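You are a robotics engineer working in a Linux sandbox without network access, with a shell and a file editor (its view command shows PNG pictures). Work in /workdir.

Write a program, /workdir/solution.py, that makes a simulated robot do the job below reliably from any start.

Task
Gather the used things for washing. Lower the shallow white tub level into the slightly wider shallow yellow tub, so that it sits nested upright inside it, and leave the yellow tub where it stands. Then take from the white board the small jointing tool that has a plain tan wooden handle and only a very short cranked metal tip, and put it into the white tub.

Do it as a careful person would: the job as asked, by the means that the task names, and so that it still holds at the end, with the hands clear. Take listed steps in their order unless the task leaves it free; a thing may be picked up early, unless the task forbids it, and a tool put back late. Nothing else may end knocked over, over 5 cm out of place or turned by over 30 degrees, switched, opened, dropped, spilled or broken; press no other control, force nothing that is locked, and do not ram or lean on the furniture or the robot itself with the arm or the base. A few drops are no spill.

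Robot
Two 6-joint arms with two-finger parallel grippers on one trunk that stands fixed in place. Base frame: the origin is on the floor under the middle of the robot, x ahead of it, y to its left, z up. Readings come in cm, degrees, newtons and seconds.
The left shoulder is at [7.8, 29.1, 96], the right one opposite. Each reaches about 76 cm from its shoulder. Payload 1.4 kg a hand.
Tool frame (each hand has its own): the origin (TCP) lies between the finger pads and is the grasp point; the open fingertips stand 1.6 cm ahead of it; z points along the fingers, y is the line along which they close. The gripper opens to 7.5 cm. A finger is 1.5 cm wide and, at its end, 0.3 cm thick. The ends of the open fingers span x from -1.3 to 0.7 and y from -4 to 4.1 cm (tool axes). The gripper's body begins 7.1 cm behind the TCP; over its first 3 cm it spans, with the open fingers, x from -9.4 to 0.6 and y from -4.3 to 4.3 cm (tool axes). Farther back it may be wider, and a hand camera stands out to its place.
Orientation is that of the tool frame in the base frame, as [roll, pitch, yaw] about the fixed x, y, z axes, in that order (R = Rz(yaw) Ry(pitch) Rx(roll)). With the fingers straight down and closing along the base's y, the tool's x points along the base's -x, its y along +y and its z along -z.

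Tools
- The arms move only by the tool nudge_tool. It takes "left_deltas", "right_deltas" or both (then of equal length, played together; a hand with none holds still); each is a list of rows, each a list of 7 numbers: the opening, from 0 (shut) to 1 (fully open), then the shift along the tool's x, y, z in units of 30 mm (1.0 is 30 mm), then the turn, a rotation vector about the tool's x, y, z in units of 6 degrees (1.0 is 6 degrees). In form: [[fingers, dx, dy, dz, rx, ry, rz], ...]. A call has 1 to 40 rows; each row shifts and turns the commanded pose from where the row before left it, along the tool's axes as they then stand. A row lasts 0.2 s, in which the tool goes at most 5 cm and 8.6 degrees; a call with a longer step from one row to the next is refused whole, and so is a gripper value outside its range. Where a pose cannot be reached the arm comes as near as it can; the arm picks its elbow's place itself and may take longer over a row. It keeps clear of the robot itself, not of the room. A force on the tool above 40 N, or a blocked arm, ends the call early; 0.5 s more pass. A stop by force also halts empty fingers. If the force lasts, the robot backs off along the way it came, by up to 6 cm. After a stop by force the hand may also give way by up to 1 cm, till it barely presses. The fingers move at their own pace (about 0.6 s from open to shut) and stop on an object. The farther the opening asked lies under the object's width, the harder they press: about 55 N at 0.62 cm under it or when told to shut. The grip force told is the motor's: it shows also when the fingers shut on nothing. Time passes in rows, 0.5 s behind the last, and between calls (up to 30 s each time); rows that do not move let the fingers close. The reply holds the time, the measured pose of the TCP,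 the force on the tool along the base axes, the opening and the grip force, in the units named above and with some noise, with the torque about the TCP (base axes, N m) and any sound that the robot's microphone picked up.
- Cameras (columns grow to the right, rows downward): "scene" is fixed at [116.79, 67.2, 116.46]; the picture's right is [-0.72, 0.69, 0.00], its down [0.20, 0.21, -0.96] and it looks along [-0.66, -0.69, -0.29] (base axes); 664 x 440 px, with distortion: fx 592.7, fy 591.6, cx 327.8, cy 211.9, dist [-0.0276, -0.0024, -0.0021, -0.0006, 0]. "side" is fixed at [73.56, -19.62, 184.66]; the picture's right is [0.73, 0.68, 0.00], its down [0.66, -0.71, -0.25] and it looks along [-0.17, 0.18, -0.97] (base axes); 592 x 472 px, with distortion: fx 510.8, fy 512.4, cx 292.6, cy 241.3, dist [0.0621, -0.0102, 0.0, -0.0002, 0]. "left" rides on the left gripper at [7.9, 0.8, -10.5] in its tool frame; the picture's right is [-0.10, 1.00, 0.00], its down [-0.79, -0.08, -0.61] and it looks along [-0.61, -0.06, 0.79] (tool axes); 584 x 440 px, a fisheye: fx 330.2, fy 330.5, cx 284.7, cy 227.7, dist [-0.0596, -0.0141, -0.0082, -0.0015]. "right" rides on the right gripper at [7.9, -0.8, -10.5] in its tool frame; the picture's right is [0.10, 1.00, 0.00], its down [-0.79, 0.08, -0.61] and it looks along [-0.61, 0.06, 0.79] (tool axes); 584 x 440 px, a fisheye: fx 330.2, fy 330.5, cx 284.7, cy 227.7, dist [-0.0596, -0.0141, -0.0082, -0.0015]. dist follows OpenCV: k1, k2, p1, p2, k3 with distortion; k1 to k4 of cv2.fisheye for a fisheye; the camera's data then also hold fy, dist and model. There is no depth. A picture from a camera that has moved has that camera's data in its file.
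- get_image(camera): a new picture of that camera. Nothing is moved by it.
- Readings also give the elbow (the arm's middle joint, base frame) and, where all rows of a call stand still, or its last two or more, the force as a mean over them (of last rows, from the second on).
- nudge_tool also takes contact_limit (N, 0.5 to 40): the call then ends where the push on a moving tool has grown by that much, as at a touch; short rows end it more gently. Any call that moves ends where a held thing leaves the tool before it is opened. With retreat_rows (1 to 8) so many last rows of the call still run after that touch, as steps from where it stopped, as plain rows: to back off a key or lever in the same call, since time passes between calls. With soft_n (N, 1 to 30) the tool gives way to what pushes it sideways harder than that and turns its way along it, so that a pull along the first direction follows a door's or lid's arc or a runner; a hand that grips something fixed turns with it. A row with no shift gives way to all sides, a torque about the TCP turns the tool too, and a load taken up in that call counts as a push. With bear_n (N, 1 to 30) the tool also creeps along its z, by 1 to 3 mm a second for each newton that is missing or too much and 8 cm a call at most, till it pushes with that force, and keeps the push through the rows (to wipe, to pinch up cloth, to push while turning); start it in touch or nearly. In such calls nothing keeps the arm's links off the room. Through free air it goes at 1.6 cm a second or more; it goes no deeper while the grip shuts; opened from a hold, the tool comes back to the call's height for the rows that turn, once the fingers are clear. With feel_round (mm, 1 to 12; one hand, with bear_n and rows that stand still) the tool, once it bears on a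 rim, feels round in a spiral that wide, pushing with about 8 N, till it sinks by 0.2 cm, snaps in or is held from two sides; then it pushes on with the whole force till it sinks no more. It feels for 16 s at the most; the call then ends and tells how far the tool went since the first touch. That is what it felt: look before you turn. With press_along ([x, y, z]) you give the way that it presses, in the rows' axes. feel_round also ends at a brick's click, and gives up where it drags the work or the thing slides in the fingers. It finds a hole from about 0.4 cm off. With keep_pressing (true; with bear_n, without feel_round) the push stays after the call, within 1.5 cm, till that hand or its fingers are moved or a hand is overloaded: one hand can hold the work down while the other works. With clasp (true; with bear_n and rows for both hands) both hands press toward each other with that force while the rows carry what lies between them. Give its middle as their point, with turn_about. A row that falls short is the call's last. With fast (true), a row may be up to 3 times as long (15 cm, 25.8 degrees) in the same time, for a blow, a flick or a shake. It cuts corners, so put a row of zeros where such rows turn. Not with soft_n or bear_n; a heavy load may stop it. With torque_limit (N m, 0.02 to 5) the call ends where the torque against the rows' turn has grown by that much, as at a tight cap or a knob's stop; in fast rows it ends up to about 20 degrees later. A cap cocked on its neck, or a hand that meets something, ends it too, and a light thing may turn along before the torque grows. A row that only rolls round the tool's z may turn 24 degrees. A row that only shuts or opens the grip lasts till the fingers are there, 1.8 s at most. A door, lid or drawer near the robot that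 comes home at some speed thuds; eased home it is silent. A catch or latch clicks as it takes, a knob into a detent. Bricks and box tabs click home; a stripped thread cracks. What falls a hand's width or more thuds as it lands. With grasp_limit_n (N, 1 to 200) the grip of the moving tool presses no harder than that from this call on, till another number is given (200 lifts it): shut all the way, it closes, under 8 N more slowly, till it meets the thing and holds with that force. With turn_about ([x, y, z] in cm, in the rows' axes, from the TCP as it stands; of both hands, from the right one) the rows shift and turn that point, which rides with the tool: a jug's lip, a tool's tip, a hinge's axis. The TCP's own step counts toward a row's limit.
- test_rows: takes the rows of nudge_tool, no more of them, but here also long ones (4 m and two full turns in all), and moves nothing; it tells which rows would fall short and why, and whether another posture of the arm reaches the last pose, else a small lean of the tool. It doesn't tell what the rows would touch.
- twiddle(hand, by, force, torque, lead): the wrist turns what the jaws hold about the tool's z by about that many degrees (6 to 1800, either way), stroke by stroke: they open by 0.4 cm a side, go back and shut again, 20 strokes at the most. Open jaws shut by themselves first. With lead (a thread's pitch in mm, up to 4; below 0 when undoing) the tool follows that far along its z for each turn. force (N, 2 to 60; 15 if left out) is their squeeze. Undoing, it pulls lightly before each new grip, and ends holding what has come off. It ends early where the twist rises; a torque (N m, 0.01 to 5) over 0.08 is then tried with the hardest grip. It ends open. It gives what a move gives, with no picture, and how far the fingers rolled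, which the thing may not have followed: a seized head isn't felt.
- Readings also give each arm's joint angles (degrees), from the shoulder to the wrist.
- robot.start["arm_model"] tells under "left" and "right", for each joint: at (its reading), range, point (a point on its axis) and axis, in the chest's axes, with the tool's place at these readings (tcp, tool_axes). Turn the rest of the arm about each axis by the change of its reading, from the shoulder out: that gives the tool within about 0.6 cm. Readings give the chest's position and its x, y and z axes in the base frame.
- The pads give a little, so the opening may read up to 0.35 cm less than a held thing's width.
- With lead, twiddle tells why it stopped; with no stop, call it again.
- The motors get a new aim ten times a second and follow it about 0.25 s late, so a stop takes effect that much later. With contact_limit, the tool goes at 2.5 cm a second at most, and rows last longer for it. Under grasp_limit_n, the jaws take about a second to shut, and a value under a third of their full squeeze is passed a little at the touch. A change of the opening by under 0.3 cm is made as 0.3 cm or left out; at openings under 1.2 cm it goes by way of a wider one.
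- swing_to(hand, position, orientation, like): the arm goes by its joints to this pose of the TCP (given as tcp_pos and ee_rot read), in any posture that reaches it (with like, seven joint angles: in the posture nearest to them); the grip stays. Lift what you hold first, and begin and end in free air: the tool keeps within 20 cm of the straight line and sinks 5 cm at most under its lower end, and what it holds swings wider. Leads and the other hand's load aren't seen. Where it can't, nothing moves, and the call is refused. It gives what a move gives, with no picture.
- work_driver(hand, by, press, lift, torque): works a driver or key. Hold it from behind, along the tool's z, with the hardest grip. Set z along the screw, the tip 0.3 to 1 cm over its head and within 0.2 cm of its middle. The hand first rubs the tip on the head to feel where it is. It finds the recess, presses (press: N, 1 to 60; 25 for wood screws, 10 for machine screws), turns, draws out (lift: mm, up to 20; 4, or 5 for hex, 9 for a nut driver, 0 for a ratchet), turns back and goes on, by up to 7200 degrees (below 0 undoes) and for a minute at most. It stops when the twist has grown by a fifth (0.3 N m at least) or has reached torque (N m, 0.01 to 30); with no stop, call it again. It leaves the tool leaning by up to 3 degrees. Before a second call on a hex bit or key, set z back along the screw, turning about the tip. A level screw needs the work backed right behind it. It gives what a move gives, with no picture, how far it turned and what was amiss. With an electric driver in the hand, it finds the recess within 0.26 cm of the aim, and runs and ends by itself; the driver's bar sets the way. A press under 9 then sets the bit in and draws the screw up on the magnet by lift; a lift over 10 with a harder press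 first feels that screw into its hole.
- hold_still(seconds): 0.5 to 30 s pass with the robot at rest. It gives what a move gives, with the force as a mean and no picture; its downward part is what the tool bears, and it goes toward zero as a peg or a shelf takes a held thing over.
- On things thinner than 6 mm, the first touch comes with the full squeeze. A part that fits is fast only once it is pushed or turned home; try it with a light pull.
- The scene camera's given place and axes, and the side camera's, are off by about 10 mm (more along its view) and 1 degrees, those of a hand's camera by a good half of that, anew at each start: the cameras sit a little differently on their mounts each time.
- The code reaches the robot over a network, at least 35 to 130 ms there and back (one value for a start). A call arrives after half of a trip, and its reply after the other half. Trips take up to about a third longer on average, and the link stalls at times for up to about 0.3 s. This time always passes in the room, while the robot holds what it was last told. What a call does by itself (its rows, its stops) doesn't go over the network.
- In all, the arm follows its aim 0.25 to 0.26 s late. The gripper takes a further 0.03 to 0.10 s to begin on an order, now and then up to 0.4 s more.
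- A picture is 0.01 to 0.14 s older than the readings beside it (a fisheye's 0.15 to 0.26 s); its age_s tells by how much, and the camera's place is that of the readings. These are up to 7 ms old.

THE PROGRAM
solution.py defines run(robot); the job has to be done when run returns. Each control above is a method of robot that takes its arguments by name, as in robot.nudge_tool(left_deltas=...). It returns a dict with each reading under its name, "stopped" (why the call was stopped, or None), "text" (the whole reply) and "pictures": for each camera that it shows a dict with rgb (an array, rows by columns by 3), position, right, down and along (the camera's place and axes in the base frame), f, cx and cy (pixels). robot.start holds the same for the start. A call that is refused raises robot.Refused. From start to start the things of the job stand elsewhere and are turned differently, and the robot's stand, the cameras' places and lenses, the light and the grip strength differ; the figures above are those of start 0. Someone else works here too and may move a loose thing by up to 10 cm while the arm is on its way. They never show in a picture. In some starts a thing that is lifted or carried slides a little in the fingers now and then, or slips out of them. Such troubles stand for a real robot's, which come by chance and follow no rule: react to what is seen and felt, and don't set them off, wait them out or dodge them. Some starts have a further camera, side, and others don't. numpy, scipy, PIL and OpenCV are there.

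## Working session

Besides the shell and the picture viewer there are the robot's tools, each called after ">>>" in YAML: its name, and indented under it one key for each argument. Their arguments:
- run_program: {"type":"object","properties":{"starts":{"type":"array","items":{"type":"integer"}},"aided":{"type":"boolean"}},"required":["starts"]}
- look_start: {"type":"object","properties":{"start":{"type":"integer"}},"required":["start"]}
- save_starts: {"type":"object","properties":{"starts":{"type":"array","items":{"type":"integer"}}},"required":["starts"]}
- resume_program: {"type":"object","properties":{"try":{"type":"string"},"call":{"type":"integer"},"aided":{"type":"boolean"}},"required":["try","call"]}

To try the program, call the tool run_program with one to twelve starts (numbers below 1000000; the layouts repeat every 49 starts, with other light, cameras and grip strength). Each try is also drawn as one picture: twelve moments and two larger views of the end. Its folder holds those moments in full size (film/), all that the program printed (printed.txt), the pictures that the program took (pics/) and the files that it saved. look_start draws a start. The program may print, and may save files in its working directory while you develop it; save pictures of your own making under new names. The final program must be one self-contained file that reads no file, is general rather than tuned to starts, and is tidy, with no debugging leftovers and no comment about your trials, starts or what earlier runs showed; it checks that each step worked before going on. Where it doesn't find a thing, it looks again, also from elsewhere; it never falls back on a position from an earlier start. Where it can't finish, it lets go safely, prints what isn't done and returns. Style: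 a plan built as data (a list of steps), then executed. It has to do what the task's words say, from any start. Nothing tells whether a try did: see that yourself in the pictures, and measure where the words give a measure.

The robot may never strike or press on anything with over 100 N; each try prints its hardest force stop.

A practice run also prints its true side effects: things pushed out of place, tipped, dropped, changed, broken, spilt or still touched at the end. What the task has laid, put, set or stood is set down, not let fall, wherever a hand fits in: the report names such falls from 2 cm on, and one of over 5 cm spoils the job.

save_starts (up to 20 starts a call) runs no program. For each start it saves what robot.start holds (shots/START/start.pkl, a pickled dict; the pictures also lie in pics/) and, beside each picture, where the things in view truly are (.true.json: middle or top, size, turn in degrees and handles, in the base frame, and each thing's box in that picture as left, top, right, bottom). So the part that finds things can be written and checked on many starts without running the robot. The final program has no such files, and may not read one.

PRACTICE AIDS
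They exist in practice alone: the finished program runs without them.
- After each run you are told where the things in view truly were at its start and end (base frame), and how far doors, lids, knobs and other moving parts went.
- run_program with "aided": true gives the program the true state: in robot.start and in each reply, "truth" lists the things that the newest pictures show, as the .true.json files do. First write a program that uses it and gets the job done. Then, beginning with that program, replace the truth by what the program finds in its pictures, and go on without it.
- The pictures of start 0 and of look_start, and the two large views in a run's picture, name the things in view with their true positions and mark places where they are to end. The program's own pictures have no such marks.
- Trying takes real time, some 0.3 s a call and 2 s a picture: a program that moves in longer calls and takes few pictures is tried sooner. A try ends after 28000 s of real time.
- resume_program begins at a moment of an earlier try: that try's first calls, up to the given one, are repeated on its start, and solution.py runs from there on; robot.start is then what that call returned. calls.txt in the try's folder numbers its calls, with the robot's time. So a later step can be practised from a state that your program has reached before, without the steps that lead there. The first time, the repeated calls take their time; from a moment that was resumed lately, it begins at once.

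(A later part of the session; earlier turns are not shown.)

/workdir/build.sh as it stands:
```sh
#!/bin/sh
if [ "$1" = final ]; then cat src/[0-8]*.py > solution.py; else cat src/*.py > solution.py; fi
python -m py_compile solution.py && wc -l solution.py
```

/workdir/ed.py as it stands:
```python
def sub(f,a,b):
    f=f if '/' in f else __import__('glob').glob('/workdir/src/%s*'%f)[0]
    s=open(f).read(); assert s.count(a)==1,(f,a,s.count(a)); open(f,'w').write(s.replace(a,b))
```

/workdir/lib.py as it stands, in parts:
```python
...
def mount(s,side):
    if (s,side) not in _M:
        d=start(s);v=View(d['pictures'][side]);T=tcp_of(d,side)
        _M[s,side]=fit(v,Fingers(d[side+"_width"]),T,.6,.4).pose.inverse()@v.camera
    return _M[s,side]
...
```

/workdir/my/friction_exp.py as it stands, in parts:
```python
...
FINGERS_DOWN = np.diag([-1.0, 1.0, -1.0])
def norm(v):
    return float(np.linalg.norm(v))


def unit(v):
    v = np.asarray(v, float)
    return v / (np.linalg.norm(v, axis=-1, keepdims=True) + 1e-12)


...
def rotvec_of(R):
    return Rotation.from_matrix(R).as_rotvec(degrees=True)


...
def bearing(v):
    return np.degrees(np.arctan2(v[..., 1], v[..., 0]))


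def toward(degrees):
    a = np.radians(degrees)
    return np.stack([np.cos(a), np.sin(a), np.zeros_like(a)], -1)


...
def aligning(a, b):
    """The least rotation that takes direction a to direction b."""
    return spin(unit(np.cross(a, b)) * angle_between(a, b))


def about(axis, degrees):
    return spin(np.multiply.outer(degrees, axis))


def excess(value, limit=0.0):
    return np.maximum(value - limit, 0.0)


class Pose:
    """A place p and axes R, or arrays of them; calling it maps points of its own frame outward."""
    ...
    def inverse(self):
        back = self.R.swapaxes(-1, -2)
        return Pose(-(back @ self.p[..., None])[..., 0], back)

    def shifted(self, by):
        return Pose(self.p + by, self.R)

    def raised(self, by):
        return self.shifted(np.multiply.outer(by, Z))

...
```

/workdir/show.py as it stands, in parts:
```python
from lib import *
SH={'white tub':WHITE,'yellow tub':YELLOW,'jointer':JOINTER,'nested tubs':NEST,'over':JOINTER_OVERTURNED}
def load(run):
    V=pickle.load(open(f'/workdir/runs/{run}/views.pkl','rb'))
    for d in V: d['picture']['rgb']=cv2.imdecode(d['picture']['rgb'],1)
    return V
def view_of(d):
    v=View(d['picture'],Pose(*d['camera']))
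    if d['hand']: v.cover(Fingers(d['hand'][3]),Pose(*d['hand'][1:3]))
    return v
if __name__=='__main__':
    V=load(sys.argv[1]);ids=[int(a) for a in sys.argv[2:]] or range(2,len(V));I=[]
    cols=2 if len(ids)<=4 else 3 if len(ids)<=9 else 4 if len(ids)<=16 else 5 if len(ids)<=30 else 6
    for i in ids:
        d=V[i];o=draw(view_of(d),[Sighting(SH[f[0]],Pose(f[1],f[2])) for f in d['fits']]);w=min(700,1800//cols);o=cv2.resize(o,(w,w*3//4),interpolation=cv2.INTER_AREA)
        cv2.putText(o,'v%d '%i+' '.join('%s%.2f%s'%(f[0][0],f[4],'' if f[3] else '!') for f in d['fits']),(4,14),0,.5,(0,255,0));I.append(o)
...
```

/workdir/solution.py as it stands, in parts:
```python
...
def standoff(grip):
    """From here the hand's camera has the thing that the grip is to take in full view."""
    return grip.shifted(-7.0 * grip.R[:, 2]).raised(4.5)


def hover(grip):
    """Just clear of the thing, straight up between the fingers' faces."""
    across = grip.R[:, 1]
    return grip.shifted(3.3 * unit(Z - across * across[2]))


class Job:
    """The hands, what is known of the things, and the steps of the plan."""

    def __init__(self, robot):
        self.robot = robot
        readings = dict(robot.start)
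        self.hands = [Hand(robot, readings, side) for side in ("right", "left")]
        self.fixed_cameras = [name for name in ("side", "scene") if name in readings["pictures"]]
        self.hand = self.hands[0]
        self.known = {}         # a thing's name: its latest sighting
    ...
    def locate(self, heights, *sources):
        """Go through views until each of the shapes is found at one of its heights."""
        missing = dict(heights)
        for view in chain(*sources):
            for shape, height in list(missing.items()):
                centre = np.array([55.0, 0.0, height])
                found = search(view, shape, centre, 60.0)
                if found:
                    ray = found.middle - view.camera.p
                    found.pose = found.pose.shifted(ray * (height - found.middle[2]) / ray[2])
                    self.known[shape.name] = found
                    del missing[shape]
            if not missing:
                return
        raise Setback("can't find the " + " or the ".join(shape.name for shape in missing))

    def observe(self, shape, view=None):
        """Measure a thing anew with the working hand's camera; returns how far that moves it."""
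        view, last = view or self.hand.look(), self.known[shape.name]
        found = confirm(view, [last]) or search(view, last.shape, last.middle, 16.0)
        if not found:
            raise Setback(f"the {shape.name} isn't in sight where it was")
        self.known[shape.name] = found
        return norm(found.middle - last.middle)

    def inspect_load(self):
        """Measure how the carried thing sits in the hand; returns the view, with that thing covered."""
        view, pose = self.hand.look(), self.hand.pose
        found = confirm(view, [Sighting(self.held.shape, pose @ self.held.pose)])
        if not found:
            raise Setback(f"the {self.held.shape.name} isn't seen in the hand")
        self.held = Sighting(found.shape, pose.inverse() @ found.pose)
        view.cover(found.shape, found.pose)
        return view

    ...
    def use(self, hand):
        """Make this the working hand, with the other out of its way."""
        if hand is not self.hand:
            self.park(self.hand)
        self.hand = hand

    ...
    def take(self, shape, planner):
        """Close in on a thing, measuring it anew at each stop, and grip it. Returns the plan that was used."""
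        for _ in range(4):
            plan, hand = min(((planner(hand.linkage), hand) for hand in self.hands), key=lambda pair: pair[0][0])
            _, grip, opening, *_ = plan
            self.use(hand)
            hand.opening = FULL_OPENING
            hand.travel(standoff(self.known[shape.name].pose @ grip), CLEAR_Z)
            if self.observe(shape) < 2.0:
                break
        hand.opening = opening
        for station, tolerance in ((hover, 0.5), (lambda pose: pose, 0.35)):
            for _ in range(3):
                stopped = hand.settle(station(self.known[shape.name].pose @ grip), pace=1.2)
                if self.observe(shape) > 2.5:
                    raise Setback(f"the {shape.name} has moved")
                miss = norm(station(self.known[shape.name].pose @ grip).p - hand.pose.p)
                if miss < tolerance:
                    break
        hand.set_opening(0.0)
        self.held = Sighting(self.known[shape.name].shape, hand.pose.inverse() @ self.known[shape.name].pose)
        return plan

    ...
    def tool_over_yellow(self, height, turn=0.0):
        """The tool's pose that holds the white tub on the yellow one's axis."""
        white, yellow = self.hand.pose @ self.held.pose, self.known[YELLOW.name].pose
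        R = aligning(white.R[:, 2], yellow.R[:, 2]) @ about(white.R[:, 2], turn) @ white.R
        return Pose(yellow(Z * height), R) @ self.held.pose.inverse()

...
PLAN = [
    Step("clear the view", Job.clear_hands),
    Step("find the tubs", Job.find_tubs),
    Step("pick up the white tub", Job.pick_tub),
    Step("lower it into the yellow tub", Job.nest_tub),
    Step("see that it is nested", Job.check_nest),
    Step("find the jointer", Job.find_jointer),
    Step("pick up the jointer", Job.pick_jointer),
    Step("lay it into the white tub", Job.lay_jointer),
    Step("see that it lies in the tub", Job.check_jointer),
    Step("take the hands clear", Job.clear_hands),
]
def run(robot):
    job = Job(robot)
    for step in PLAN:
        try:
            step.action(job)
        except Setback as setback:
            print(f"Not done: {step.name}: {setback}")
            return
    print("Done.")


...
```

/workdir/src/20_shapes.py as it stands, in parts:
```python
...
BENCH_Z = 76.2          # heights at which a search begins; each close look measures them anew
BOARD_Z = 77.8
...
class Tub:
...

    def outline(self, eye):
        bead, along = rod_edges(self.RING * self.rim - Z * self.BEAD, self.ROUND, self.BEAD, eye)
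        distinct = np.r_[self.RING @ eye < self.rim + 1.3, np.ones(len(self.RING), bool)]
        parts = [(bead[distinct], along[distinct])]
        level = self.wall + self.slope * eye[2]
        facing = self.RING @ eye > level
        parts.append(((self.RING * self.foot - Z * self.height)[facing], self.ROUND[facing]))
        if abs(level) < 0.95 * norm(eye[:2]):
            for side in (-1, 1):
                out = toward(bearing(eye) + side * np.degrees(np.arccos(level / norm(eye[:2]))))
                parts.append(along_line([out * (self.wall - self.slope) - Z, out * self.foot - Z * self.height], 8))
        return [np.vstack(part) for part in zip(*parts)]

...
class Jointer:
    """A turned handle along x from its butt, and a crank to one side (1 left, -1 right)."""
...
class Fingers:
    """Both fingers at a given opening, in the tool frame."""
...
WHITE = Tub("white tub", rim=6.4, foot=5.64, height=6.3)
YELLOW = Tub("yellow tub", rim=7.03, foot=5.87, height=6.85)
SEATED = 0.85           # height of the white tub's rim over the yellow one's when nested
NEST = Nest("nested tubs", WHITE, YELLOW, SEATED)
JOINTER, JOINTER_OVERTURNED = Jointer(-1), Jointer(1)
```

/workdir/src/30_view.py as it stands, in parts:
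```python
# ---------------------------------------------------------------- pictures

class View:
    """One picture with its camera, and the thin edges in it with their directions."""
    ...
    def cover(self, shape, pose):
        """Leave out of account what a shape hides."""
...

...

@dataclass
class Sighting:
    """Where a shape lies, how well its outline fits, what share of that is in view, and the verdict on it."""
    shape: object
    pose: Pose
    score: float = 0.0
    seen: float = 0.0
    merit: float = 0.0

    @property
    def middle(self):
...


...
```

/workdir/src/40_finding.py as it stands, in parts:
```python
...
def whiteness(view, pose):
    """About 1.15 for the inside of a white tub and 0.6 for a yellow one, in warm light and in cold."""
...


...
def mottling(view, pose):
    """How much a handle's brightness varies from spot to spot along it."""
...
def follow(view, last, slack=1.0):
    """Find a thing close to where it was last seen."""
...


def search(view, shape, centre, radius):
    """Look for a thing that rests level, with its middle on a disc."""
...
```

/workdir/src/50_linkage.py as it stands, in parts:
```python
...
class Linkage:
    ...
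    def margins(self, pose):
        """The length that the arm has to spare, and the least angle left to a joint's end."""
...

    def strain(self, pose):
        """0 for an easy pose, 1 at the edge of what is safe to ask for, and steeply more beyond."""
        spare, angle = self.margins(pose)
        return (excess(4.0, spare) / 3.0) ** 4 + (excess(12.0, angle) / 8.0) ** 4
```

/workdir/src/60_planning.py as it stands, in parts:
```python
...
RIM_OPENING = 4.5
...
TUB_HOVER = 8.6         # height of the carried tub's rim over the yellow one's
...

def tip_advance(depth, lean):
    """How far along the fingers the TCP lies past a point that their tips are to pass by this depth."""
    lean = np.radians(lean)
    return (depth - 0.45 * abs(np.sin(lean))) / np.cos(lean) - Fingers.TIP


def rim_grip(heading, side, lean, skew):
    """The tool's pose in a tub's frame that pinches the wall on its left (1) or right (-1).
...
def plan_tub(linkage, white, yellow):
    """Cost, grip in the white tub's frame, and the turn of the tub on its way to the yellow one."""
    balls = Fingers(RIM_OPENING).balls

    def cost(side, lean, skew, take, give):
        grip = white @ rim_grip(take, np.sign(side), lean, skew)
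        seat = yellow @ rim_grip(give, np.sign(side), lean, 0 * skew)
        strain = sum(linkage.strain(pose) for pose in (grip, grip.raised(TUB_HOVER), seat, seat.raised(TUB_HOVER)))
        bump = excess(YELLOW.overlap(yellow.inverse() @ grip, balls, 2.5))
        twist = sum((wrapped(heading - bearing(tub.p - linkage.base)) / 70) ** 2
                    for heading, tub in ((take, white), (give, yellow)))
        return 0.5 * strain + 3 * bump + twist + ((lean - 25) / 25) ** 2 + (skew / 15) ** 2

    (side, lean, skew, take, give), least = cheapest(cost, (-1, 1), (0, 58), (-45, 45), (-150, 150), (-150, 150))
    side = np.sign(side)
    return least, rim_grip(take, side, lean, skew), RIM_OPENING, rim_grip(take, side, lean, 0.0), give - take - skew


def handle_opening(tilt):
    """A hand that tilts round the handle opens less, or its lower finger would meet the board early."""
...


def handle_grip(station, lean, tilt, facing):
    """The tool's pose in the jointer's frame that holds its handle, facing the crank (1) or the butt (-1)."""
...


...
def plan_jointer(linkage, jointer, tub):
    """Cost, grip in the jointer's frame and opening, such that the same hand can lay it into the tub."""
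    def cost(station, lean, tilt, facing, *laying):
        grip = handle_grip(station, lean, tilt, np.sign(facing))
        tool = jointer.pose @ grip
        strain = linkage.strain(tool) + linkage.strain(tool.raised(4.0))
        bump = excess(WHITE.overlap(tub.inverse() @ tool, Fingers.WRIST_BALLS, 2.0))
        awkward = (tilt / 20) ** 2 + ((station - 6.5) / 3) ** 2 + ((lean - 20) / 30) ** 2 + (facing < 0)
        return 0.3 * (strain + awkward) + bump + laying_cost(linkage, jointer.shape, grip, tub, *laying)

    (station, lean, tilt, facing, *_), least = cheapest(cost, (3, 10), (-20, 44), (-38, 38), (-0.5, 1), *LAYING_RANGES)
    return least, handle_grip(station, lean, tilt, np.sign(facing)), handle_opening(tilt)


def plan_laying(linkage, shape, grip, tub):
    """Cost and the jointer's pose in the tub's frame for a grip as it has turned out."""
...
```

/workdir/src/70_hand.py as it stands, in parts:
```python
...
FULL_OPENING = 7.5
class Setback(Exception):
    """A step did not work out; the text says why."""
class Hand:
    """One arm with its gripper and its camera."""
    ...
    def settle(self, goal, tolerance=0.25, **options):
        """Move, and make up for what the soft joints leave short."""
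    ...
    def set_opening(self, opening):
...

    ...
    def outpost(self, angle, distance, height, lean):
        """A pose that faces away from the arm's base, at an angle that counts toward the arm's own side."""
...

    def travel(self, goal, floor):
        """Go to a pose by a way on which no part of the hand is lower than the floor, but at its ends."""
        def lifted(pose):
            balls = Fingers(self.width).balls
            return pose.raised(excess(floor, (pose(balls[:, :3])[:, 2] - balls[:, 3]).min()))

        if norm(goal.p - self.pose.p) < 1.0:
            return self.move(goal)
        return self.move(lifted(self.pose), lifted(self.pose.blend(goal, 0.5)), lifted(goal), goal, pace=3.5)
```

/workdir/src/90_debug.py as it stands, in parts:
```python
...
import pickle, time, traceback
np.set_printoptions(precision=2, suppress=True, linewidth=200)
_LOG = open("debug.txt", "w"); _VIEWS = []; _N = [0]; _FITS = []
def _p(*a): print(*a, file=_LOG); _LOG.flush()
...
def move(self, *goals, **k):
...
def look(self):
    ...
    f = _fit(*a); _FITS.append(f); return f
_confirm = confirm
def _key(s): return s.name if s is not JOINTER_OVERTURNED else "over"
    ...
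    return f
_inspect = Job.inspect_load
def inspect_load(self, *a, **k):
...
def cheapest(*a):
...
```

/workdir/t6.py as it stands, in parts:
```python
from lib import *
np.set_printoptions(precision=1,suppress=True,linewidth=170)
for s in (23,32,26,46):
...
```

```bash
cd /workdir; cp src/80_job.py my/80_old.py; cat > src/80_job.py <<'E'
# ---------------------------------------------------------------- the job

CLEAR_Z = BENCH_Z + 11.0        # hands travel above this height
SURVEY = [(0, 41, 96, 12), (0, 53, 100, 38), (-28, 42, 96, 14), (24, 42, 96, 14), (-24, 53, 100, 38), (20, 53, 100, 38),
          (0, 26, 98, 5), (-55, 40, 96, 14), (-40, 26, 98, 5)]       # angle, distance, height, lean
HELD_WIDTH = {WHITE.name: (0.2, 1.1), JOINTER.name: (1.8, 2.9)}
OUT_OF_REACH = 25.0             # no grip that costs more is tried


def standoff(grip):
    """From here the hand's camera has the thing that the grip is to take in full view."""
    return grip.shifted(-7.0 * grip.R[:, 2]).raised(4.5)


def hover(grip):
    """Just clear of the thing, straight up between the fingers' faces."""
    across = grip.R[:, 1]
    return grip.shifted(3.3 * unit(Z - across * across[2]))


class Job:
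    """The hands, what is known of the things, and the steps of the plan."""

    def __init__(self, robot):
        self.robot = robot
        readings = dict(robot.start)
        self.hands = [Hand(robot, readings, side) for side in ("right", "left")]
        self.fixed_cameras = [name for name in ("side", "scene") if name in readings["pictures"]]
        self.hand = self.hands[0]
        self.known = {}         # a thing's name: its latest sighting
        self.held = None        # the carried thing's sighting, in the tool frame
        self.source = None      # where the carried thing was taken from

    # -- looking

    def fixed_views(self):
        for name in self.fixed_cameras:
            yield View(self.robot.get_image(camera=name)["pictures"][name])

    def survey_views(self):
        for hand in self.hands:
            self.use(hand)
            for post in SURVEY:
                hand.travel(hand.outpost(*post), CLEAR_Z)
                yield hand.look()

    def close_view(self, point):
        """A picture of a point from the hand that can come nearest to it."""
        (_, pose), hand = min(((hand.vantage(point, CLEAR_Z), hand) for hand in self.hands), key=lambda pair: pair[0][0])
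        self.use(hand)
        hand.opening = FULL_OPENING
        hand.travel(pose, CLEAR_Z)
        return hand.look()

    @staticmethod
    def spot(view, shape, height):
        """Search a whole picture for a thing whose middle is about that high."""
        found = search(view, shape, np.array([50.0, 0.0, height]), 60.0)
        if found:
            ray = found.middle - view.camera.p
            found.pose = found.pose.shifted(ray * (height - found.middle[2]) / ray[2])
        return found

    def observe(self, shape, view=None, afresh=False):
        """Measure a thing anew with the working hand's camera; returns how far that moves it."""
        view, last = view or self.hand.look(), self.known[shape.name]
        found = (None if afresh else follow(view, last)) or search(view, last.shape, last.middle, 15.0)
        if not found:
            raise Setback(f"the {shape.name} isn't in sight where it was")
        self.known[shape.name] = found
        return norm(found.middle - last.middle)

    def inspect_load(self):
        """Measure how the carried thing sits in the hand; returns the view, with that thing covered."""
        self.check_grip()
        view, pose = self.hand.look(), self.hand.pose
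        last = Sighting(self.held.shape, pose @ self.held.pose)
        found = follow(view, last) or follow(view, last, slack=3.0)
        if not found:
            raise Setback(f"the {self.held.shape.name} isn't seen in the hand")
        self.held = Sighting(found.shape, pose.inverse() @ found.pose)
        view.cover(found.shape, found.pose)
        return view

    # -- handling

    def park(self, hand):
        rest = hand.outpost(15, 25, 102, 5)
        if norm(hand.pose.p - rest.p) > 4.0:
            hand.travel(rest, CLEAR_Z)

    def use(self, hand):
        """Make this the working hand, with the other out of its way."""
        if hand is not self.hand:
            self.park(self.hand)
        self.hand = hand

    def best_plan(self, planner):
        return min(((planner(hand.linkage), hand) for hand in self.hands), key=lambda pair: pair[0].cost)

    def take(self, shape, planner):
        """Close in on a thing, measuring it anew at each stop, and grip it. Returns the plan that was used."""
        def grip():
            return self.known[shape.name].pose @ plan.grip

        for _ in range(4):
            plan, hand = self.best_plan(planner)
            if plan.cost > OUT_OF_REACH:
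                raise Setback(f"the {shape.name} is out of reach")
            self.use(hand)
            hand.opening = FULL_OPENING
            hand.travel(standoff(grip()), CLEAR_Z)
            if self.observe(shape, afresh=True) < 1.5:
                break
        else:
            raise Setback(f"the {shape.name} is seen elsewhere each time")
        hand.opening = plan.opening
        for station, tolerance in ((hover, 0.5), (lambda pose: pose, 0.35)):
            for _ in range(3):
                self.check(hand.settle(station(grip()), pace=1.2))
                if self.observe(shape) > 2.5:
                    raise Setback(f"the {shape.name} has moved")
                if norm(station(grip()).p - hand.pose.p) < tolerance:
                    break
        self.source = self.known[shape.name].pose
        self.held = Sighting(self.known[shape.name].shape, hand.pose.inverse() @ self.source)
        hand.set_opening(0.0)
        self.check_grip()
        return plan

    @staticmethod
    def check(stopped):
        if stopped:
            raise Setback(stopped)

    def check_grip(self):
        least, most = HELD_WIDTH[self.held.shape.name]
        if not least < self.hand.width < most:
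            raise Setback(f"the fingers don't hold the {self.held.shape.name}")

    def carry(self, *goals, pace=2.0):
        self.check(self.hand.move(*goals, pace=pace))
        self.check_grip()

    def home_in(self, target, tool_at, stations):
        """Lower the load from stop to stop, measuring it and its target anew at each."""
        for height, tolerance in stations:
            for _ in range(3):
                self.check(self.hand.settle(tool_at(height), pace=1.2))
                if self.observe(target, self.inspect_load()) > 2.0:
                    raise Setback(f"the {target.name} has moved")
                if norm(tool_at(height).p - self.hand.pose.p) < tolerance:
                    break

    def release(self, play):
        """Open by a little, and draw the fingers off along their length."""
        self.hand.set_opening(self.hand.width + play)
        self.held = None
        clear = self.hand.pose.shifted(-2.5 * self.hand.pose.R[:, 2]).raised(0.5)
        self.hand.move(clear, clear.raised(3.0), pace=1.0)

    def let_go(self):
        """After a setback: put back what the hand still holds, and lift it clear."""
        hand = self.hand
        if self.held and hand.width > 0.15:
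            back = self.source @ self.held.pose.inverse()
            rise = excess(hand.pose.p[2], back.p[2]) + 7.0 * (norm((hand.pose.p - back.p)[:2]) > 3.0)
            hand.move(hand.pose.raised(back.p[2] + rise - hand.pose.p[2]), hand.linkage.eased(back.raised(rise)),
                      back.raised(2.0), pace=2.0)
            hand.settle(back.raised(0.2), pace=0.8)
        if self.held:
            self.release(1.5)
        if hand.lowest() < CLEAR_Z:
            hand.move(hover(hand.pose), pace=1.5)

    # -- steps

    def clear_hands(self):
        for hand in self.hands:
            self.park(hand)

    def find_tubs(self):
        missing = [WHITE, YELLOW]
        for view in chain(self.fixed_views(), self.survey_views()):
            for tub in list(missing):
                found = self.spot(view, tub, BENCH_Z + tub.height)
                if found:
                    self.known[tub.name] = found
                    missing.remove(tub)
            if not missing:
                return
        raise Setback("can't find the " + " or the ".join(tub.name for tub in missing))

    def pick_tub(self):
        self.plan = self.take(
            WHITE, lambda linkage: plan_tub(linkage, self.known[WHITE.name].pose, self.known[YELLOW.name].pose))
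        self.held = Sighting(WHITE, self.plan.squared.inverse())
        self.carry(self.hand.linkage.eased(self.hand.pose.raised(3.0), 2.0))
        self.inspect_load()

    def tool_over_yellow(self, height, turn=0.0):
        """The tool's pose that holds the white tub on the yellow one's axis."""
        white, yellow = self.hand.pose @ self.held.pose, self.known[YELLOW.name].pose
        R = aligning(white.R[:, 2], yellow.R[:, 2]) @ about(white.R[:, 2], turn) @ white.R
        return Pose(yellow(Z * height), R) @ self.held.pose.inverse()

    def nest_tub(self):
        hand = self.hand
        above = self.tool_over_yellow(TUB_HOVER + 0.8, self.plan.swing)
        self.carry(hand.linkage.eased(hand.pose.raised(above.p[2] + 0.5 - hand.pose.p[2])), above)
        self.observe(YELLOW, self.inspect_load())
        self.home_in(YELLOW, self.tool_over_yellow, ((TUB_HOVER, 0.5), (5.2, 0.3)))
        depth = self.held.pose.p[2] * 0 - Fingers(hand.width).lowest(self.held.pose.inverse())
        self.check(hand.settle(self.tool_over_yellow(np.clip(depth - 0.5, SEATED, SEATED + 1.4)), pace=0.6))
        hand.look()
        self.release(1.0)

    def check_nest(self):
        place = self.known[YELLOW.name].pose.raised(SEATED)
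        found = search(self.close_view(place.p), NEST, place.p, 4.0)
        if not found:
            raise Setback("the white tub isn't seen in the yellow one")
        self.known[NEST.name] = found

    def plan_for_jointer(self, linkage):
        return plan_jointer(linkage, self.known[JOINTER.name], self.known[NEST.name].pose)

    def find_jointer(self):
        for view in self.survey_views():
            found = self.spot(view, JOINTER, BOARD_Z + Jointer.RADIUS)
            if found and min(norm((found.middle - hand.linkage.base)[:2]) for hand in self.hands) < 80.0:
                found = search(self.close_view(found.middle), JOINTER, found.middle, 8.0)
                if found and found.merit > 0.48:
                    self.known[JOINTER.name] = found
                    return
        raise Setback("can't find the jointer")

    def pick_jointer(self):
        self.take(JOINTER, self.plan_for_jointer)
        self.inspect_load()
        self.carry(self.hand.linkage.eased(self.hand.pose.raised(4.0), 1.0))
        self.inspect_load()

    def lay_jointer(self):
        hand = self.hand
        _, laid = plan_laying(hand.linkage, self.held.shape, self.held.pose.inverse(), self.known[NEST.name].pose)

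        def tool_at(height):
            return (self.known[NEST.name].pose @ laid.raised(height)) @ self.held.pose.inverse()

        above = tool_at(9.0)
        self.carry(hand.linkage.eased(hand.pose.raised(excess(above.p[2], hand.pose.p[2]))), above)
        self.observe(NEST, self.inspect_load())
        self.home_in(NEST, tool_at, ((7.0, 0.6), (3.0, 0.4), (0.1, 0.25)))
        self.known[JOINTER.name] = Sighting(self.held.shape, hand.pose @ self.held.pose)
        self.release(1.4)

    def check_jointer(self):
        view = self.close_view(self.known[NEST.name].middle)
        self.observe(NEST, view)
        follow(view, self.known[JOINTER.name], 3.0)


@dataclass
class Step:
    name: str
    action: object
    fallback: str       # the step to go on with after a setback


PLAN = [
    Step("clear the view", Job.clear_hands, fallback="clear the view"),
    Step("find the tubs", Job.find_tubs, fallback="clear the view"),
    Step("pick up the white tub", Job.pick_tub, fallback="clear the view"),
    Step("lower it into the yellow tub", Job.nest_tub, fallback="see that it is nested"),
    Step("see that it is nested", Job.check_nest, fallback="clear the view"),
    Step("find the jointer", Job.find_jointer, fallback="find the jointer"),
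    Step("pick up the jointer", Job.pick_jointer, fallback="find the jointer"),
    Step("lay it into the white tub", Job.lay_jointer, fallback="see that it lies in the tub"),
    Step("see that it lies in the tub", Job.check_jointer, fallback="find the jointer"),
    Step("take the hands clear", Job.clear_hands, fallback="take the hands clear"),
]
MOST_SETBACKS = 3


def run(robot):
    job, names = Job(robot), [step.name for step in PLAN]
    at = setbacks = 0
    while at < len(PLAN) and setbacks < MOST_SETBACKS:
        try:
            PLAN[at].action(job)
            at += 1
        except (Setback, robot.Refused) as why:
            print(f"Setback in '{names[at]}': {why}")
            job.let_go()
            at, setbacks = names.index(PLAN[at].fallback), setbacks + 1
    if at < len(PLAN):
        job.clear_hands()
        print("Not done:", "; ".join(names[at:-1]))
    else:
        print("Done: the tubs are nested and the jointer lies in the white one.")


E
python - <<'E'
from ed import sub
sub('80',"self.held.pose.p[2] * 0 - Fingers","-Fingers")
sub('20','''    def outline(self, eye):
        lines = ((self.BACK''','''    def lowest(self, pose):
        return float((pose(self.balls[:, :3])[:, 2] - self.balls[:, 3]).min())

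    def outline(self, eye):
        lines = ((self.BACK''')
sub('70','''    def travel(self, goal, floor):''','''    def vantage(self, point, floor):
        """Cost and pose from which the camera looks down on a point from close by."""
        lens, fingers = self.mount.p, Fingers(FULL_OPENING)

        def pose_at(lean, distance, turn):
            R = about(Z, bearing(point - self.linkage.base) + turn) @ about(Y, -lean) @ FINGERS_DOWN
            return Pose(point - R @ lens - distance[..., None] * (R @ unit([-0.39, 0.0, 0.92])), R)

        def cost(lean, distance, turn):
            pose = pose_at(lean, distance, turn)
            low = excess(floor, fingers.lowest(pose))
            return self.linkage.strain(pose) + low ** 2 + ((lean - 8) / 25) ** 2 + ((distance - 25) / 12) ** 2 + (turn / 40) ** 2

        best, least = cheapest(cost, (0, 45), (22, 50), (-60, 60))
        return least, pose_at(*best[:, None])[0]

    def lowest(self):
        return Fingers(self.width).lowest(self.pose)

    def travel(self, goal, floor):''')
sub('20',"return float((pose(self.balls[:, :3])[:, 2] - self.balls[:, 3]).min())","return (pose(self.balls[:, :3])[..., 2] - self.balls[:, 3]).min(-1)")
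sub('70','''            balls = Fingers(self.width).balls
            return pose.raised(excess(floor, (pose(balls[:, :3])[:, 2] - balls[:, 3]).min()))
''','''            return self.linkage.eased(pose.raised(excess(floor, Fingers(self.width).lowest(pose))), 3.0)
''')
sub('50','''    def strain(self, pose):''','''    def eased(self, pose, most=5.0):
        """The pose drawn toward the arm's base, by so much at most, where it would stretch the arm."""
        return pose.shifted(-toward(bearing(pose.p - self.base)) * min(most, excess(3.0, self.margins(pose)[0])))

    def strain(self, pose):''')
sub('60','''def tip_advance(''','''@dataclass
class Grasp:
    cost: float
    grip: Pose              # the tool in the thing's frame
    opening: float
    squared: Pose = None    # the same after the fingers have shut
    swing: float = 0.0      # the turn about the vertical on the way to the target


def tip_advance(''')
sub('60','''    """Cost, grip in the white tub's frame, and the turn of the tub on its way to the yellow one."""''','''    """A grip on the white tub's rim with which the arm can also lower it into the yellow one."""''')
sub('60',"(grip, grip.raised(TUB_HOVER), seat","(grip, grip.raised(3.3), seat")
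sub('60',"    return least, rim_grip(take, side, lean, skew), RIM_OPENING, rim_grip(take, side, lean, 0.0), give - take - skew","    return Grasp(least, rim_grip(take, side, lean, skew), RIM_OPENING, rim_grip(take, side, lean, 0.0), give - take - skew)")
sub('60','''    """Cost, grip in the jointer's frame and opening, such that the same hand can lay it into the tub."""''','''    """A grip on the jointer's handle with which the arm can also lay it into the tub."""''')
sub('60',"    return least, handle_grip(station, lean, tilt, np.sign(facing)), handle_opening(tilt)","    return Grasp(least, handle_grip(station, lean, tilt, np.sign(facing)), handle_opening(tilt))")
s=open('src/90_debug.py').read()
a=s.index('_confirm = confirm');b=s.index('_inspect =')
s=s[:a]+'''_best_fit = best_fit
def _key(s): return s.name if s is not JOINTER_OVERTURNED else "over"
def best_fit(view, guesses, *a, **k):
    del _FITS[:]
    f = _best_fit(view, guesses, *a, **k)
    b = f or (max(_FITS, key=lambda f: f.merit) if _FITS else None)
    if b:
        _VIEWS[view.id]["fits"].append((_key(b.shape), b.pose.p, b.pose.R, f is not None, b.merit))
        _p("  v%d" % view.id, _key(b.shape), "OK" if f else "NO", "of", len(guesses), "like %.2f score %.2f seen %.2f" % (b.merit, b.score, b.seen), b.middle, rotvec_of(b.pose.R).round(0),
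           ("col %.2f" % (whiteness(view, b.pose) or -1)) if isinstance(b.shape, Tub) else "mot %.3f" % mottling(view, b.pose))
    return f
'''+s[b:]
s=s.replace('precision=2','precision=1')
open('src/90_debug.py','w').write(s)
E
./build.sh
```

```text
1241 solution.py
```

>>> run_program:
  starts: [9,12,47,0]

```text
start 9: the program ran to its end; ended at 115 s after 62 calls; force stops 0; side effects: none; picture: runs/017_start9/film.png
truly, at the start (base frame, cm): adhesive tub middle [62.4, 21.1, 79.4], turned 34.0 degrees; mortar tub middle [44.8, 4.0, 79.7], turned 153.0 degrees; short jointer middle [63.0, -25.2, 79.2], turned 22.0 degrees
truly, at the end (base frame, cm): adhesive tub middle [44.6, 3.8, 80.7], turned 1.0 degrees; mortar tub middle [44.6, 4.0, 79.7], turned 153.0 degrees; short jointer middle [63.3, -25.1, 79.2], turned 22.0 degrees; pointing jointer middle [67.8, -35.5, 79.2], turned -14.0 degrees
truly, parts that move: safety drawer slides from 0 (shut) to 330 (open) mm: 0 at the start, 0 to 0 on the way, 0 at the end
Setback in 'lay it into the white tub': the jointer isn't seen in the hand
Done: the tubs are nested and the jointer lies in the white one.
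cpu 23 views 24

start 12: the program ran to its end; ended at 125 s after 73 calls; force stops 0; side effects: none; picture: runs/017_start12/film.png
truly, at the start (base frame, cm): adhesive tub middle [63.4, 11.9, 79.4], turned -65.0 degrees; mortar tub middle [49.6, -4.8, 79.7], turned 139.0 degrees; short jointer middle [63.0, -32.3, 79.2], turned 22.0 degrees
truly, at the end (base frame, cm): adhesive tub middle [49.7, -4.6, 80.7], turned -86.0 degrees; mortar tub middle [49.8, -4.5, 79.7], turned 141.0 degrees; short jointer middle [63.1, -32.1, 79.2], turned 23.0 degrees; pointing jointer middle [67.8, -42.6, 79.2], turned -14.0 degrees
truly, parts that move: safety drawer slides from 0 (shut) to 330 (open) mm: 0 at the start, 0 to 0 on the way, 0 at the end
Setback in 'lay it into the white tub': the jointer isn't seen in the hand
Done: the tubs are nested and the jointer lies in the white one.
cpu 24 views 27

start 47: the program ran to its end; ended at 91 s after 45 calls; force stops 0; side effects: none; picture: runs/017_start47/film.png
truly, at the start (base frame, cm): adhesive tub middle [73.5, 32.6, 79.4], turned -104.0 degrees; mortar tub middle [53.2, 4.0, 79.7], turned 144.0 degrees; short jointer middle [63.0, -32.3, 79.2], turned 22.0 degrees
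truly, at the end (base frame, cm): adhesive tub middle [73.5, 32.6, 79.4], turned -104.0 degrees; mortar tub middle [53.2, 4.0, 79.7], turned 144.0 degrees; short jointer middle [63.0, -32.3, 79.2], turned 22.0 degrees; pointing jointer middle [67.8, -42.6, 79.2], turned -14.0 degrees
truly, parts that move: safety drawer slides from 0 (shut) to 330 (open) mm: 0 at the start, 0 to 0 on the way, 0 at the end; fixings drawer slides from 0 (shut) to 330 (open) mm: 0 at the start, 0 to 0 on the way, 0 at the end
Setback in 'pick up the white tub': the white tub has moved
Setback in 'pick up the white tub': the white tub has moved
Setback in 'pick up the white tub': the white tub isn't in sight where it was
Not done: clear the view; find the tubs; pick up the white tub; lower it into the yellow tub; see that it is nested; find the jointer; pick up the jointer; lay it into the white tub; see that it lies in the tub
cpu 25 views 19

start 0: the program ran to its end; ended at 53 s after 17 calls; force stops 0; side effects: none; picture: runs/017_start0/film.png
truly, at the start (base frame, cm): adhesive tub middle [79.0, 19.3, 79.4], turned 179.0 degrees; mortar tub middle [63.0, 4.7, 79.7], turned -143.0 degrees; short jointer middle [63.0, -32.3, 79.2], turned 22.0 degrees
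truly, at the end (base frame, cm): adhesive tub middle [79.0, 19.3, 79.4], turned 179.0 degrees; mortar tub middle [63.0, 4.7, 79.7], turned -143.0 degrees; short jointer middle [63.0, -32.3, 79.2], turned 22.0 degrees; pointing jointer middle [67.8, -42.6, 79.2], turned -14.0 degrees
truly, parts that move: safety drawer slides from 0 (shut) to 330 (open) mm: 0 at the start, 0 to 0 on the way, 0 at the end; fixings drawer slides from 0 (shut) to 330 (open) mm: 0 at the start, 0 to 0 on the way, 0 at the end
Setback in 'pick up the white tub': the white tub isn't in sight where it was
Setback in 'pick up the white tub': the white tub isn't in sight where it was
Setback in 'pick up the white tub': the white tub isn't in sight where it was
Not done: clear the view; find the tubs; pick up the white tub; lower it into the yellow tub; see that it is nested; find the jointer; pick up the jointer; lay it into the white tub; see that it lies in the tub
cpu 15 views 8
```

```bash
cd /workdir; cat > dbg.sh <<'E'
#!/bin/sh
# dbg.sh RUN [from-pattern] : compact log
sed -n "/${2:-==}/,\$p" runs/$1/debug.txt | awk '/^      err/{printf " err%s",substr($0,10);next} /^      held/{printf " H%s",substr($0,11);next} {printf "\n%s",$0}' | sed 's/  */ /g; s/\[ /[/g; s/ \]/]/g; s/ F \[[^]]*\]//; s/margins/m/; s/\.\([] ]\)/\1/g; s/score/sc/' | cut -c1-${3:-170}; echo
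E
chmod +x dbg.sh; ./dbg.sh 017_start9 "== lower"; python show.py 017_start9 9 10 11 12 13 14 15 16 17 18 19 20 21 22 23
```

```text
== lower it into the yellow tub
 #15 t30 l n14 [49 10.4 91.1] w 0.6 g 52.5 err [-0.3 0.2 -0.2] 0.7 m 9.3 50
 v7 white tub OK of 1 like 0.75 sc 0.75 seen 0.77 [46.1 5.1 92.2] [-1 -1 -36] col 1.14 H [-0.3 -6.1 0.4] [9 -150 14]
 v7 yellow tub OK of 1 like 0.81 sc 0.81 seen 0.41 [45.6 2.8 84] [-5 -1 -0] col -1.00
 #17 t32 l n2 [48.3 8.7 91.2] w 0.6 g 52.2 err [-0.1 -0.1 0] 0.6 m 10.3 54
 v8 white tub OK of 1 like 0.72 sc 0.72 seen 0.77 [45.3 3.5 92.6] [-4 -2 -37] col 1.15 H [-0.3 -6.1 0.4] [9 -150 14]
 v8 yellow tub OK of 1 like 0.77 sc 0.77 seen 0.43 [45.3 2.6 84.2] [-3 -2 0] col -1.00
 #19 t34 l n2 [47.8 8.3 91.6] w 0.6 g 52.2 err [-0.1 -0.1 0] 0.4 m 10.7 55
 v9 white tub OK of 1 like 0.72 sc 0.72 seen 0.77 [44.9 3 92.8] [-3 -3 -36] col 1.12 H [-0.2 -6.1 0.4] [9 -150 14]
 v9 yellow tub OK of 1 like 0.75 sc 0.75 seen 0.43 [45.3 2.6 84.2] [-3 -2 0] col -1.00
 #21 t36 l n4 [48 8.1 88.2] w 0.6 g 52.1 err [-0.1 -0 0.1] 0.1 m 11.8 61
 v10 white tub OK of 1 like 0.73 sc 0.73 seen 0.77 [45 2.8 89.4] [-2 -3 -36] col 1.13 H [-0.3 -6.1 0.4] [9 -150 14]
 v10 yellow tub OK of 1 like 0.86 sc 0.86 seen 0.49 [45.1 2.7 84.1] [-3 -2 0] col -1.00
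 #23 t39 l n6 [48 8.1 85] w 0.6 g 51.9 err [0 0 0] 0.2 m 12.9 68
 #25 t41 l n2 [48.1 8 84.9] w 1.6 g 0.0 
 #26 t43 l n8 [47.1 8.9 90.7] w 1.6 g 0.0 err [-0.1 -0.2 0.2] 0.8 m 12.0 58
== see that it is nested
 plan 0.1 [15.6 25.4 0.4]
 plan 0.0 [10.9 25.1 -0.2]
 #27 t46 l n6 [41.3 4.3 97.4] w 7.45 g 0.0 err [0.1 -0.1 0.7] 1.3 m 3.3 13
 v12 nested tubs OK of 5 like 0.75 sc 0.75 seen 1.00 [44.8 2.8 84.5] [-3 -6 -0] col 0.99
== find the jointer
 #29 t50 l n12 [30.4 36.5 102] w 7.45 g 0.0 err [0.2 0 -0] 0.1 m 12.1 8
 #30 t53 r n8 [46.7 -30 96] w 7.5 g 0.0 err [-0.3 0 0] 0.8 m 6.2 20
 v13 jointer OK of 10 like 0.66 sc 0.73 seen 0.95 [59.7 -22.8 79.9] [-3 3 21] mot 0.005
 plan 0.1 [16.8 25.9 0.5]
 plan 2.0 [39.3 32.1 -1.1]
 #32 t59 r n6 [54.8 -22.6 91.3] w 7.5 g 0.0 err [-0.1 -0 0.5] 0.4 m 3.0 26
 v14 jointer OK of 10 like 0.66 sc 0.70 seen 1.00 [60.8 -23.2 79.5] [-3 2 20] mot 0.010
== pick up the jointer
 plan 0.2 [6.7 27.3 -0.1 0.3 49.4 28.8 -8.8 0.9 -0.1]
 plan 29.3 [3 38 -38 0.9 25.5 25 38.2 2.9 0.7]
 #34 t64 r n6 [57.9 -23.8 91] w 7.5 g 0.0 err [-0 0.1 -0.1] 0.6 m 3.4 35
 v15 jointer OK of 10 like 0.61 sc 0.63 seen 1.00 [61 -23.7 79.4] [-8 2 21] mot 0.011
 #36 t69 r n8 [60.8 -23.1 83.5] w 5.4 g 0.1 err [0 0.2 0] 0.5 m 3.5 46
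 v16 jointer OK of 1 like 0.60 sc 0.66 seen 0.83 [61.2 -23.3 79.3] [-5 1 21] mot 0.032
 #38 t72 r n4 [61.4 -23.3 80.2] w 5.4 g 0.0 err [0.3 0 0.1] 0.8 m 4.2 52
 #39 t73 r n1 [61.4 -23.2 80.1] w 5.4 g 0.1 err [0.3 0.1 0.1] 0.7 m 4.2 52
 #40 t74 r n1 [61 -23.3 80.2] w 5.4 g 0.2 err [-0.1 -0 0.1] 0.4 m 4.2 52
 v17 jointer OK of 1 like 0.74 sc 0.77 seen 0.64 [61.3 -23.4 79.2] [-2 -0 21] mot 0.049
 #42 t76 r n2 [61.1 -23.4 80.2] w 2.47 g 52.3 
 v18 jointer OK of 1 like 0.64 sc 0.63 seen 0.70 [61.3 -23.4 79.2] [-2 -0 20] mot 0.063 H [0.2 -0 0.9] [2 -154 4]
 #44 t78 r n3 [60.7 -23.4 83.5] w 2.47 g 52.6 err [-0.4 0 -0.6] 1.3 m 3.2 44
 v19 jointer OK of 1 like 0.58 sc 0.59 seen 0.70 [60.9 -23.4 82.6] [-2 1 20] mot 0.074 H [0.2 -0 1] [2 -155 4]
== lay it into the white tub
 plan 0.2 [55.1 28.7 -9.2 0.9 -0.5]
 #46 t83 r n20 [44.1 3.1 91] w 2.47 g 52.0 err [-0.3 -0.1 -0.7] 1.5 m 18.5 61
 v20 jointer OK of 1 like 0.57 sc 0.61 seen 0.68 [44.7 3.5 90.4] [-3 -34 53] mot 0.038 H [0.1 0 0.9] [1 -155 1]
 v20 nested tubs OK of 1 like 0.58 sc 0.58 seen 0.63 [45.2 3.6 84.2] [5 -6 0] col 1.04
 #48 t86 r n5 [45 3.1 89.3] w 2.47 g 51.7 err [-0.2 -0.1 -0.3] 0.6 m 20.4 56
 #49 t87 r n2 [45.1 3.2 89.5] w 2.47 g 52.6 err [0 0 0] 0.2 m 20.4 56
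 v21 jointer OK of 1 like 0.64 sc 0.66 seen 0.68 [45.7 3.7 89] [7 -39 51] mot 0.025 H [0.1 0 1] [1 -155 1]
 v21 nested tubs OK of 1 like 0.49 sc 0.49 seen 0.70 [45.4 3.5 84] [6 -4 1] col 1.05
 #51 t89 r n5 [45.7 3.3 85.3] w 2.47 g 52.4 err [0 -0.1 -0.1] 0.2 m 20.6 55
 v22 jointer NO of 1 like 0.24 sc 0.38 seen 0.72 [46.7 3.9 85.1] [9 -34 53] mot 0.048
 v22 jointer NO of 1 like 0.23 sc 0.39 seen 0.74 [48.1 3.7 86.1] [-7 -24 58] mot 0.008
SETBACK the jointer isn't seen in the hand
 #53 t96 r n25 [61.1 -23 82.4] w 2.47 g 52.0 err [0.1 0.5 0.3] 1.3 m 3.4 46
 #54 t98 r n4 [61.3 -23.4 80.3] w 2.47 g 51.8 err [0.2 0.1 -0] 0.8 m 3.7 50
 #55 t99 r n1 [61.3 -23.3 80.3] w 2.47 g 51.9 err [0.2 0.1 0] 0.7 m 3.7 50
 #56 t100 r n2 [61.3 -23.3 80.5] w 3.96 g 0.0 
 #57 t103 r n8 [60.2 -23.4 86.4] w 3.96 g 0.1 err [0 0.1 0.2] 0.4 m 3.4 42
 #58 t104 r n3 [60.2 -23.1 90.2] w 3.96 g 0.0 err [0.1 0.2 0.5] 0.3 m 2.5 35
== see that it lies in the tub
 plan 0.1 [15.9 25.5 0.5]
 plan 0.0 [9.9 25 -0.1]
 #59 t108 r n12 [30.4 -36.2 102.1] w 3.96 g 0.0 err [0.3 0.2 0.1] 0.7 m 12.1 8
 #60 t111 l n12 [41.7 4.9 96.4] w 7.45 g 0.2 err [0.1 -0.1 0.6] 0.9 m 3.4 13
 v23 nested tubs OK of 1 like 0.78 sc 0.78 seen 1.00 [45 2.2 84.3] [0 -4 0] col 0.95
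 v23 jointer NO of 1 like 0.17 sc 0.23 seen 0.89 [68.7 -28.2 76.3] [14 -1 23] mot 0.007
== take the hands clear
 #62 t115 l n12 [30.1 36.3 101.8] w 7.45 g 0.1 err [-0 -0.2 -0.2] 0.6 m 12.1 8
```

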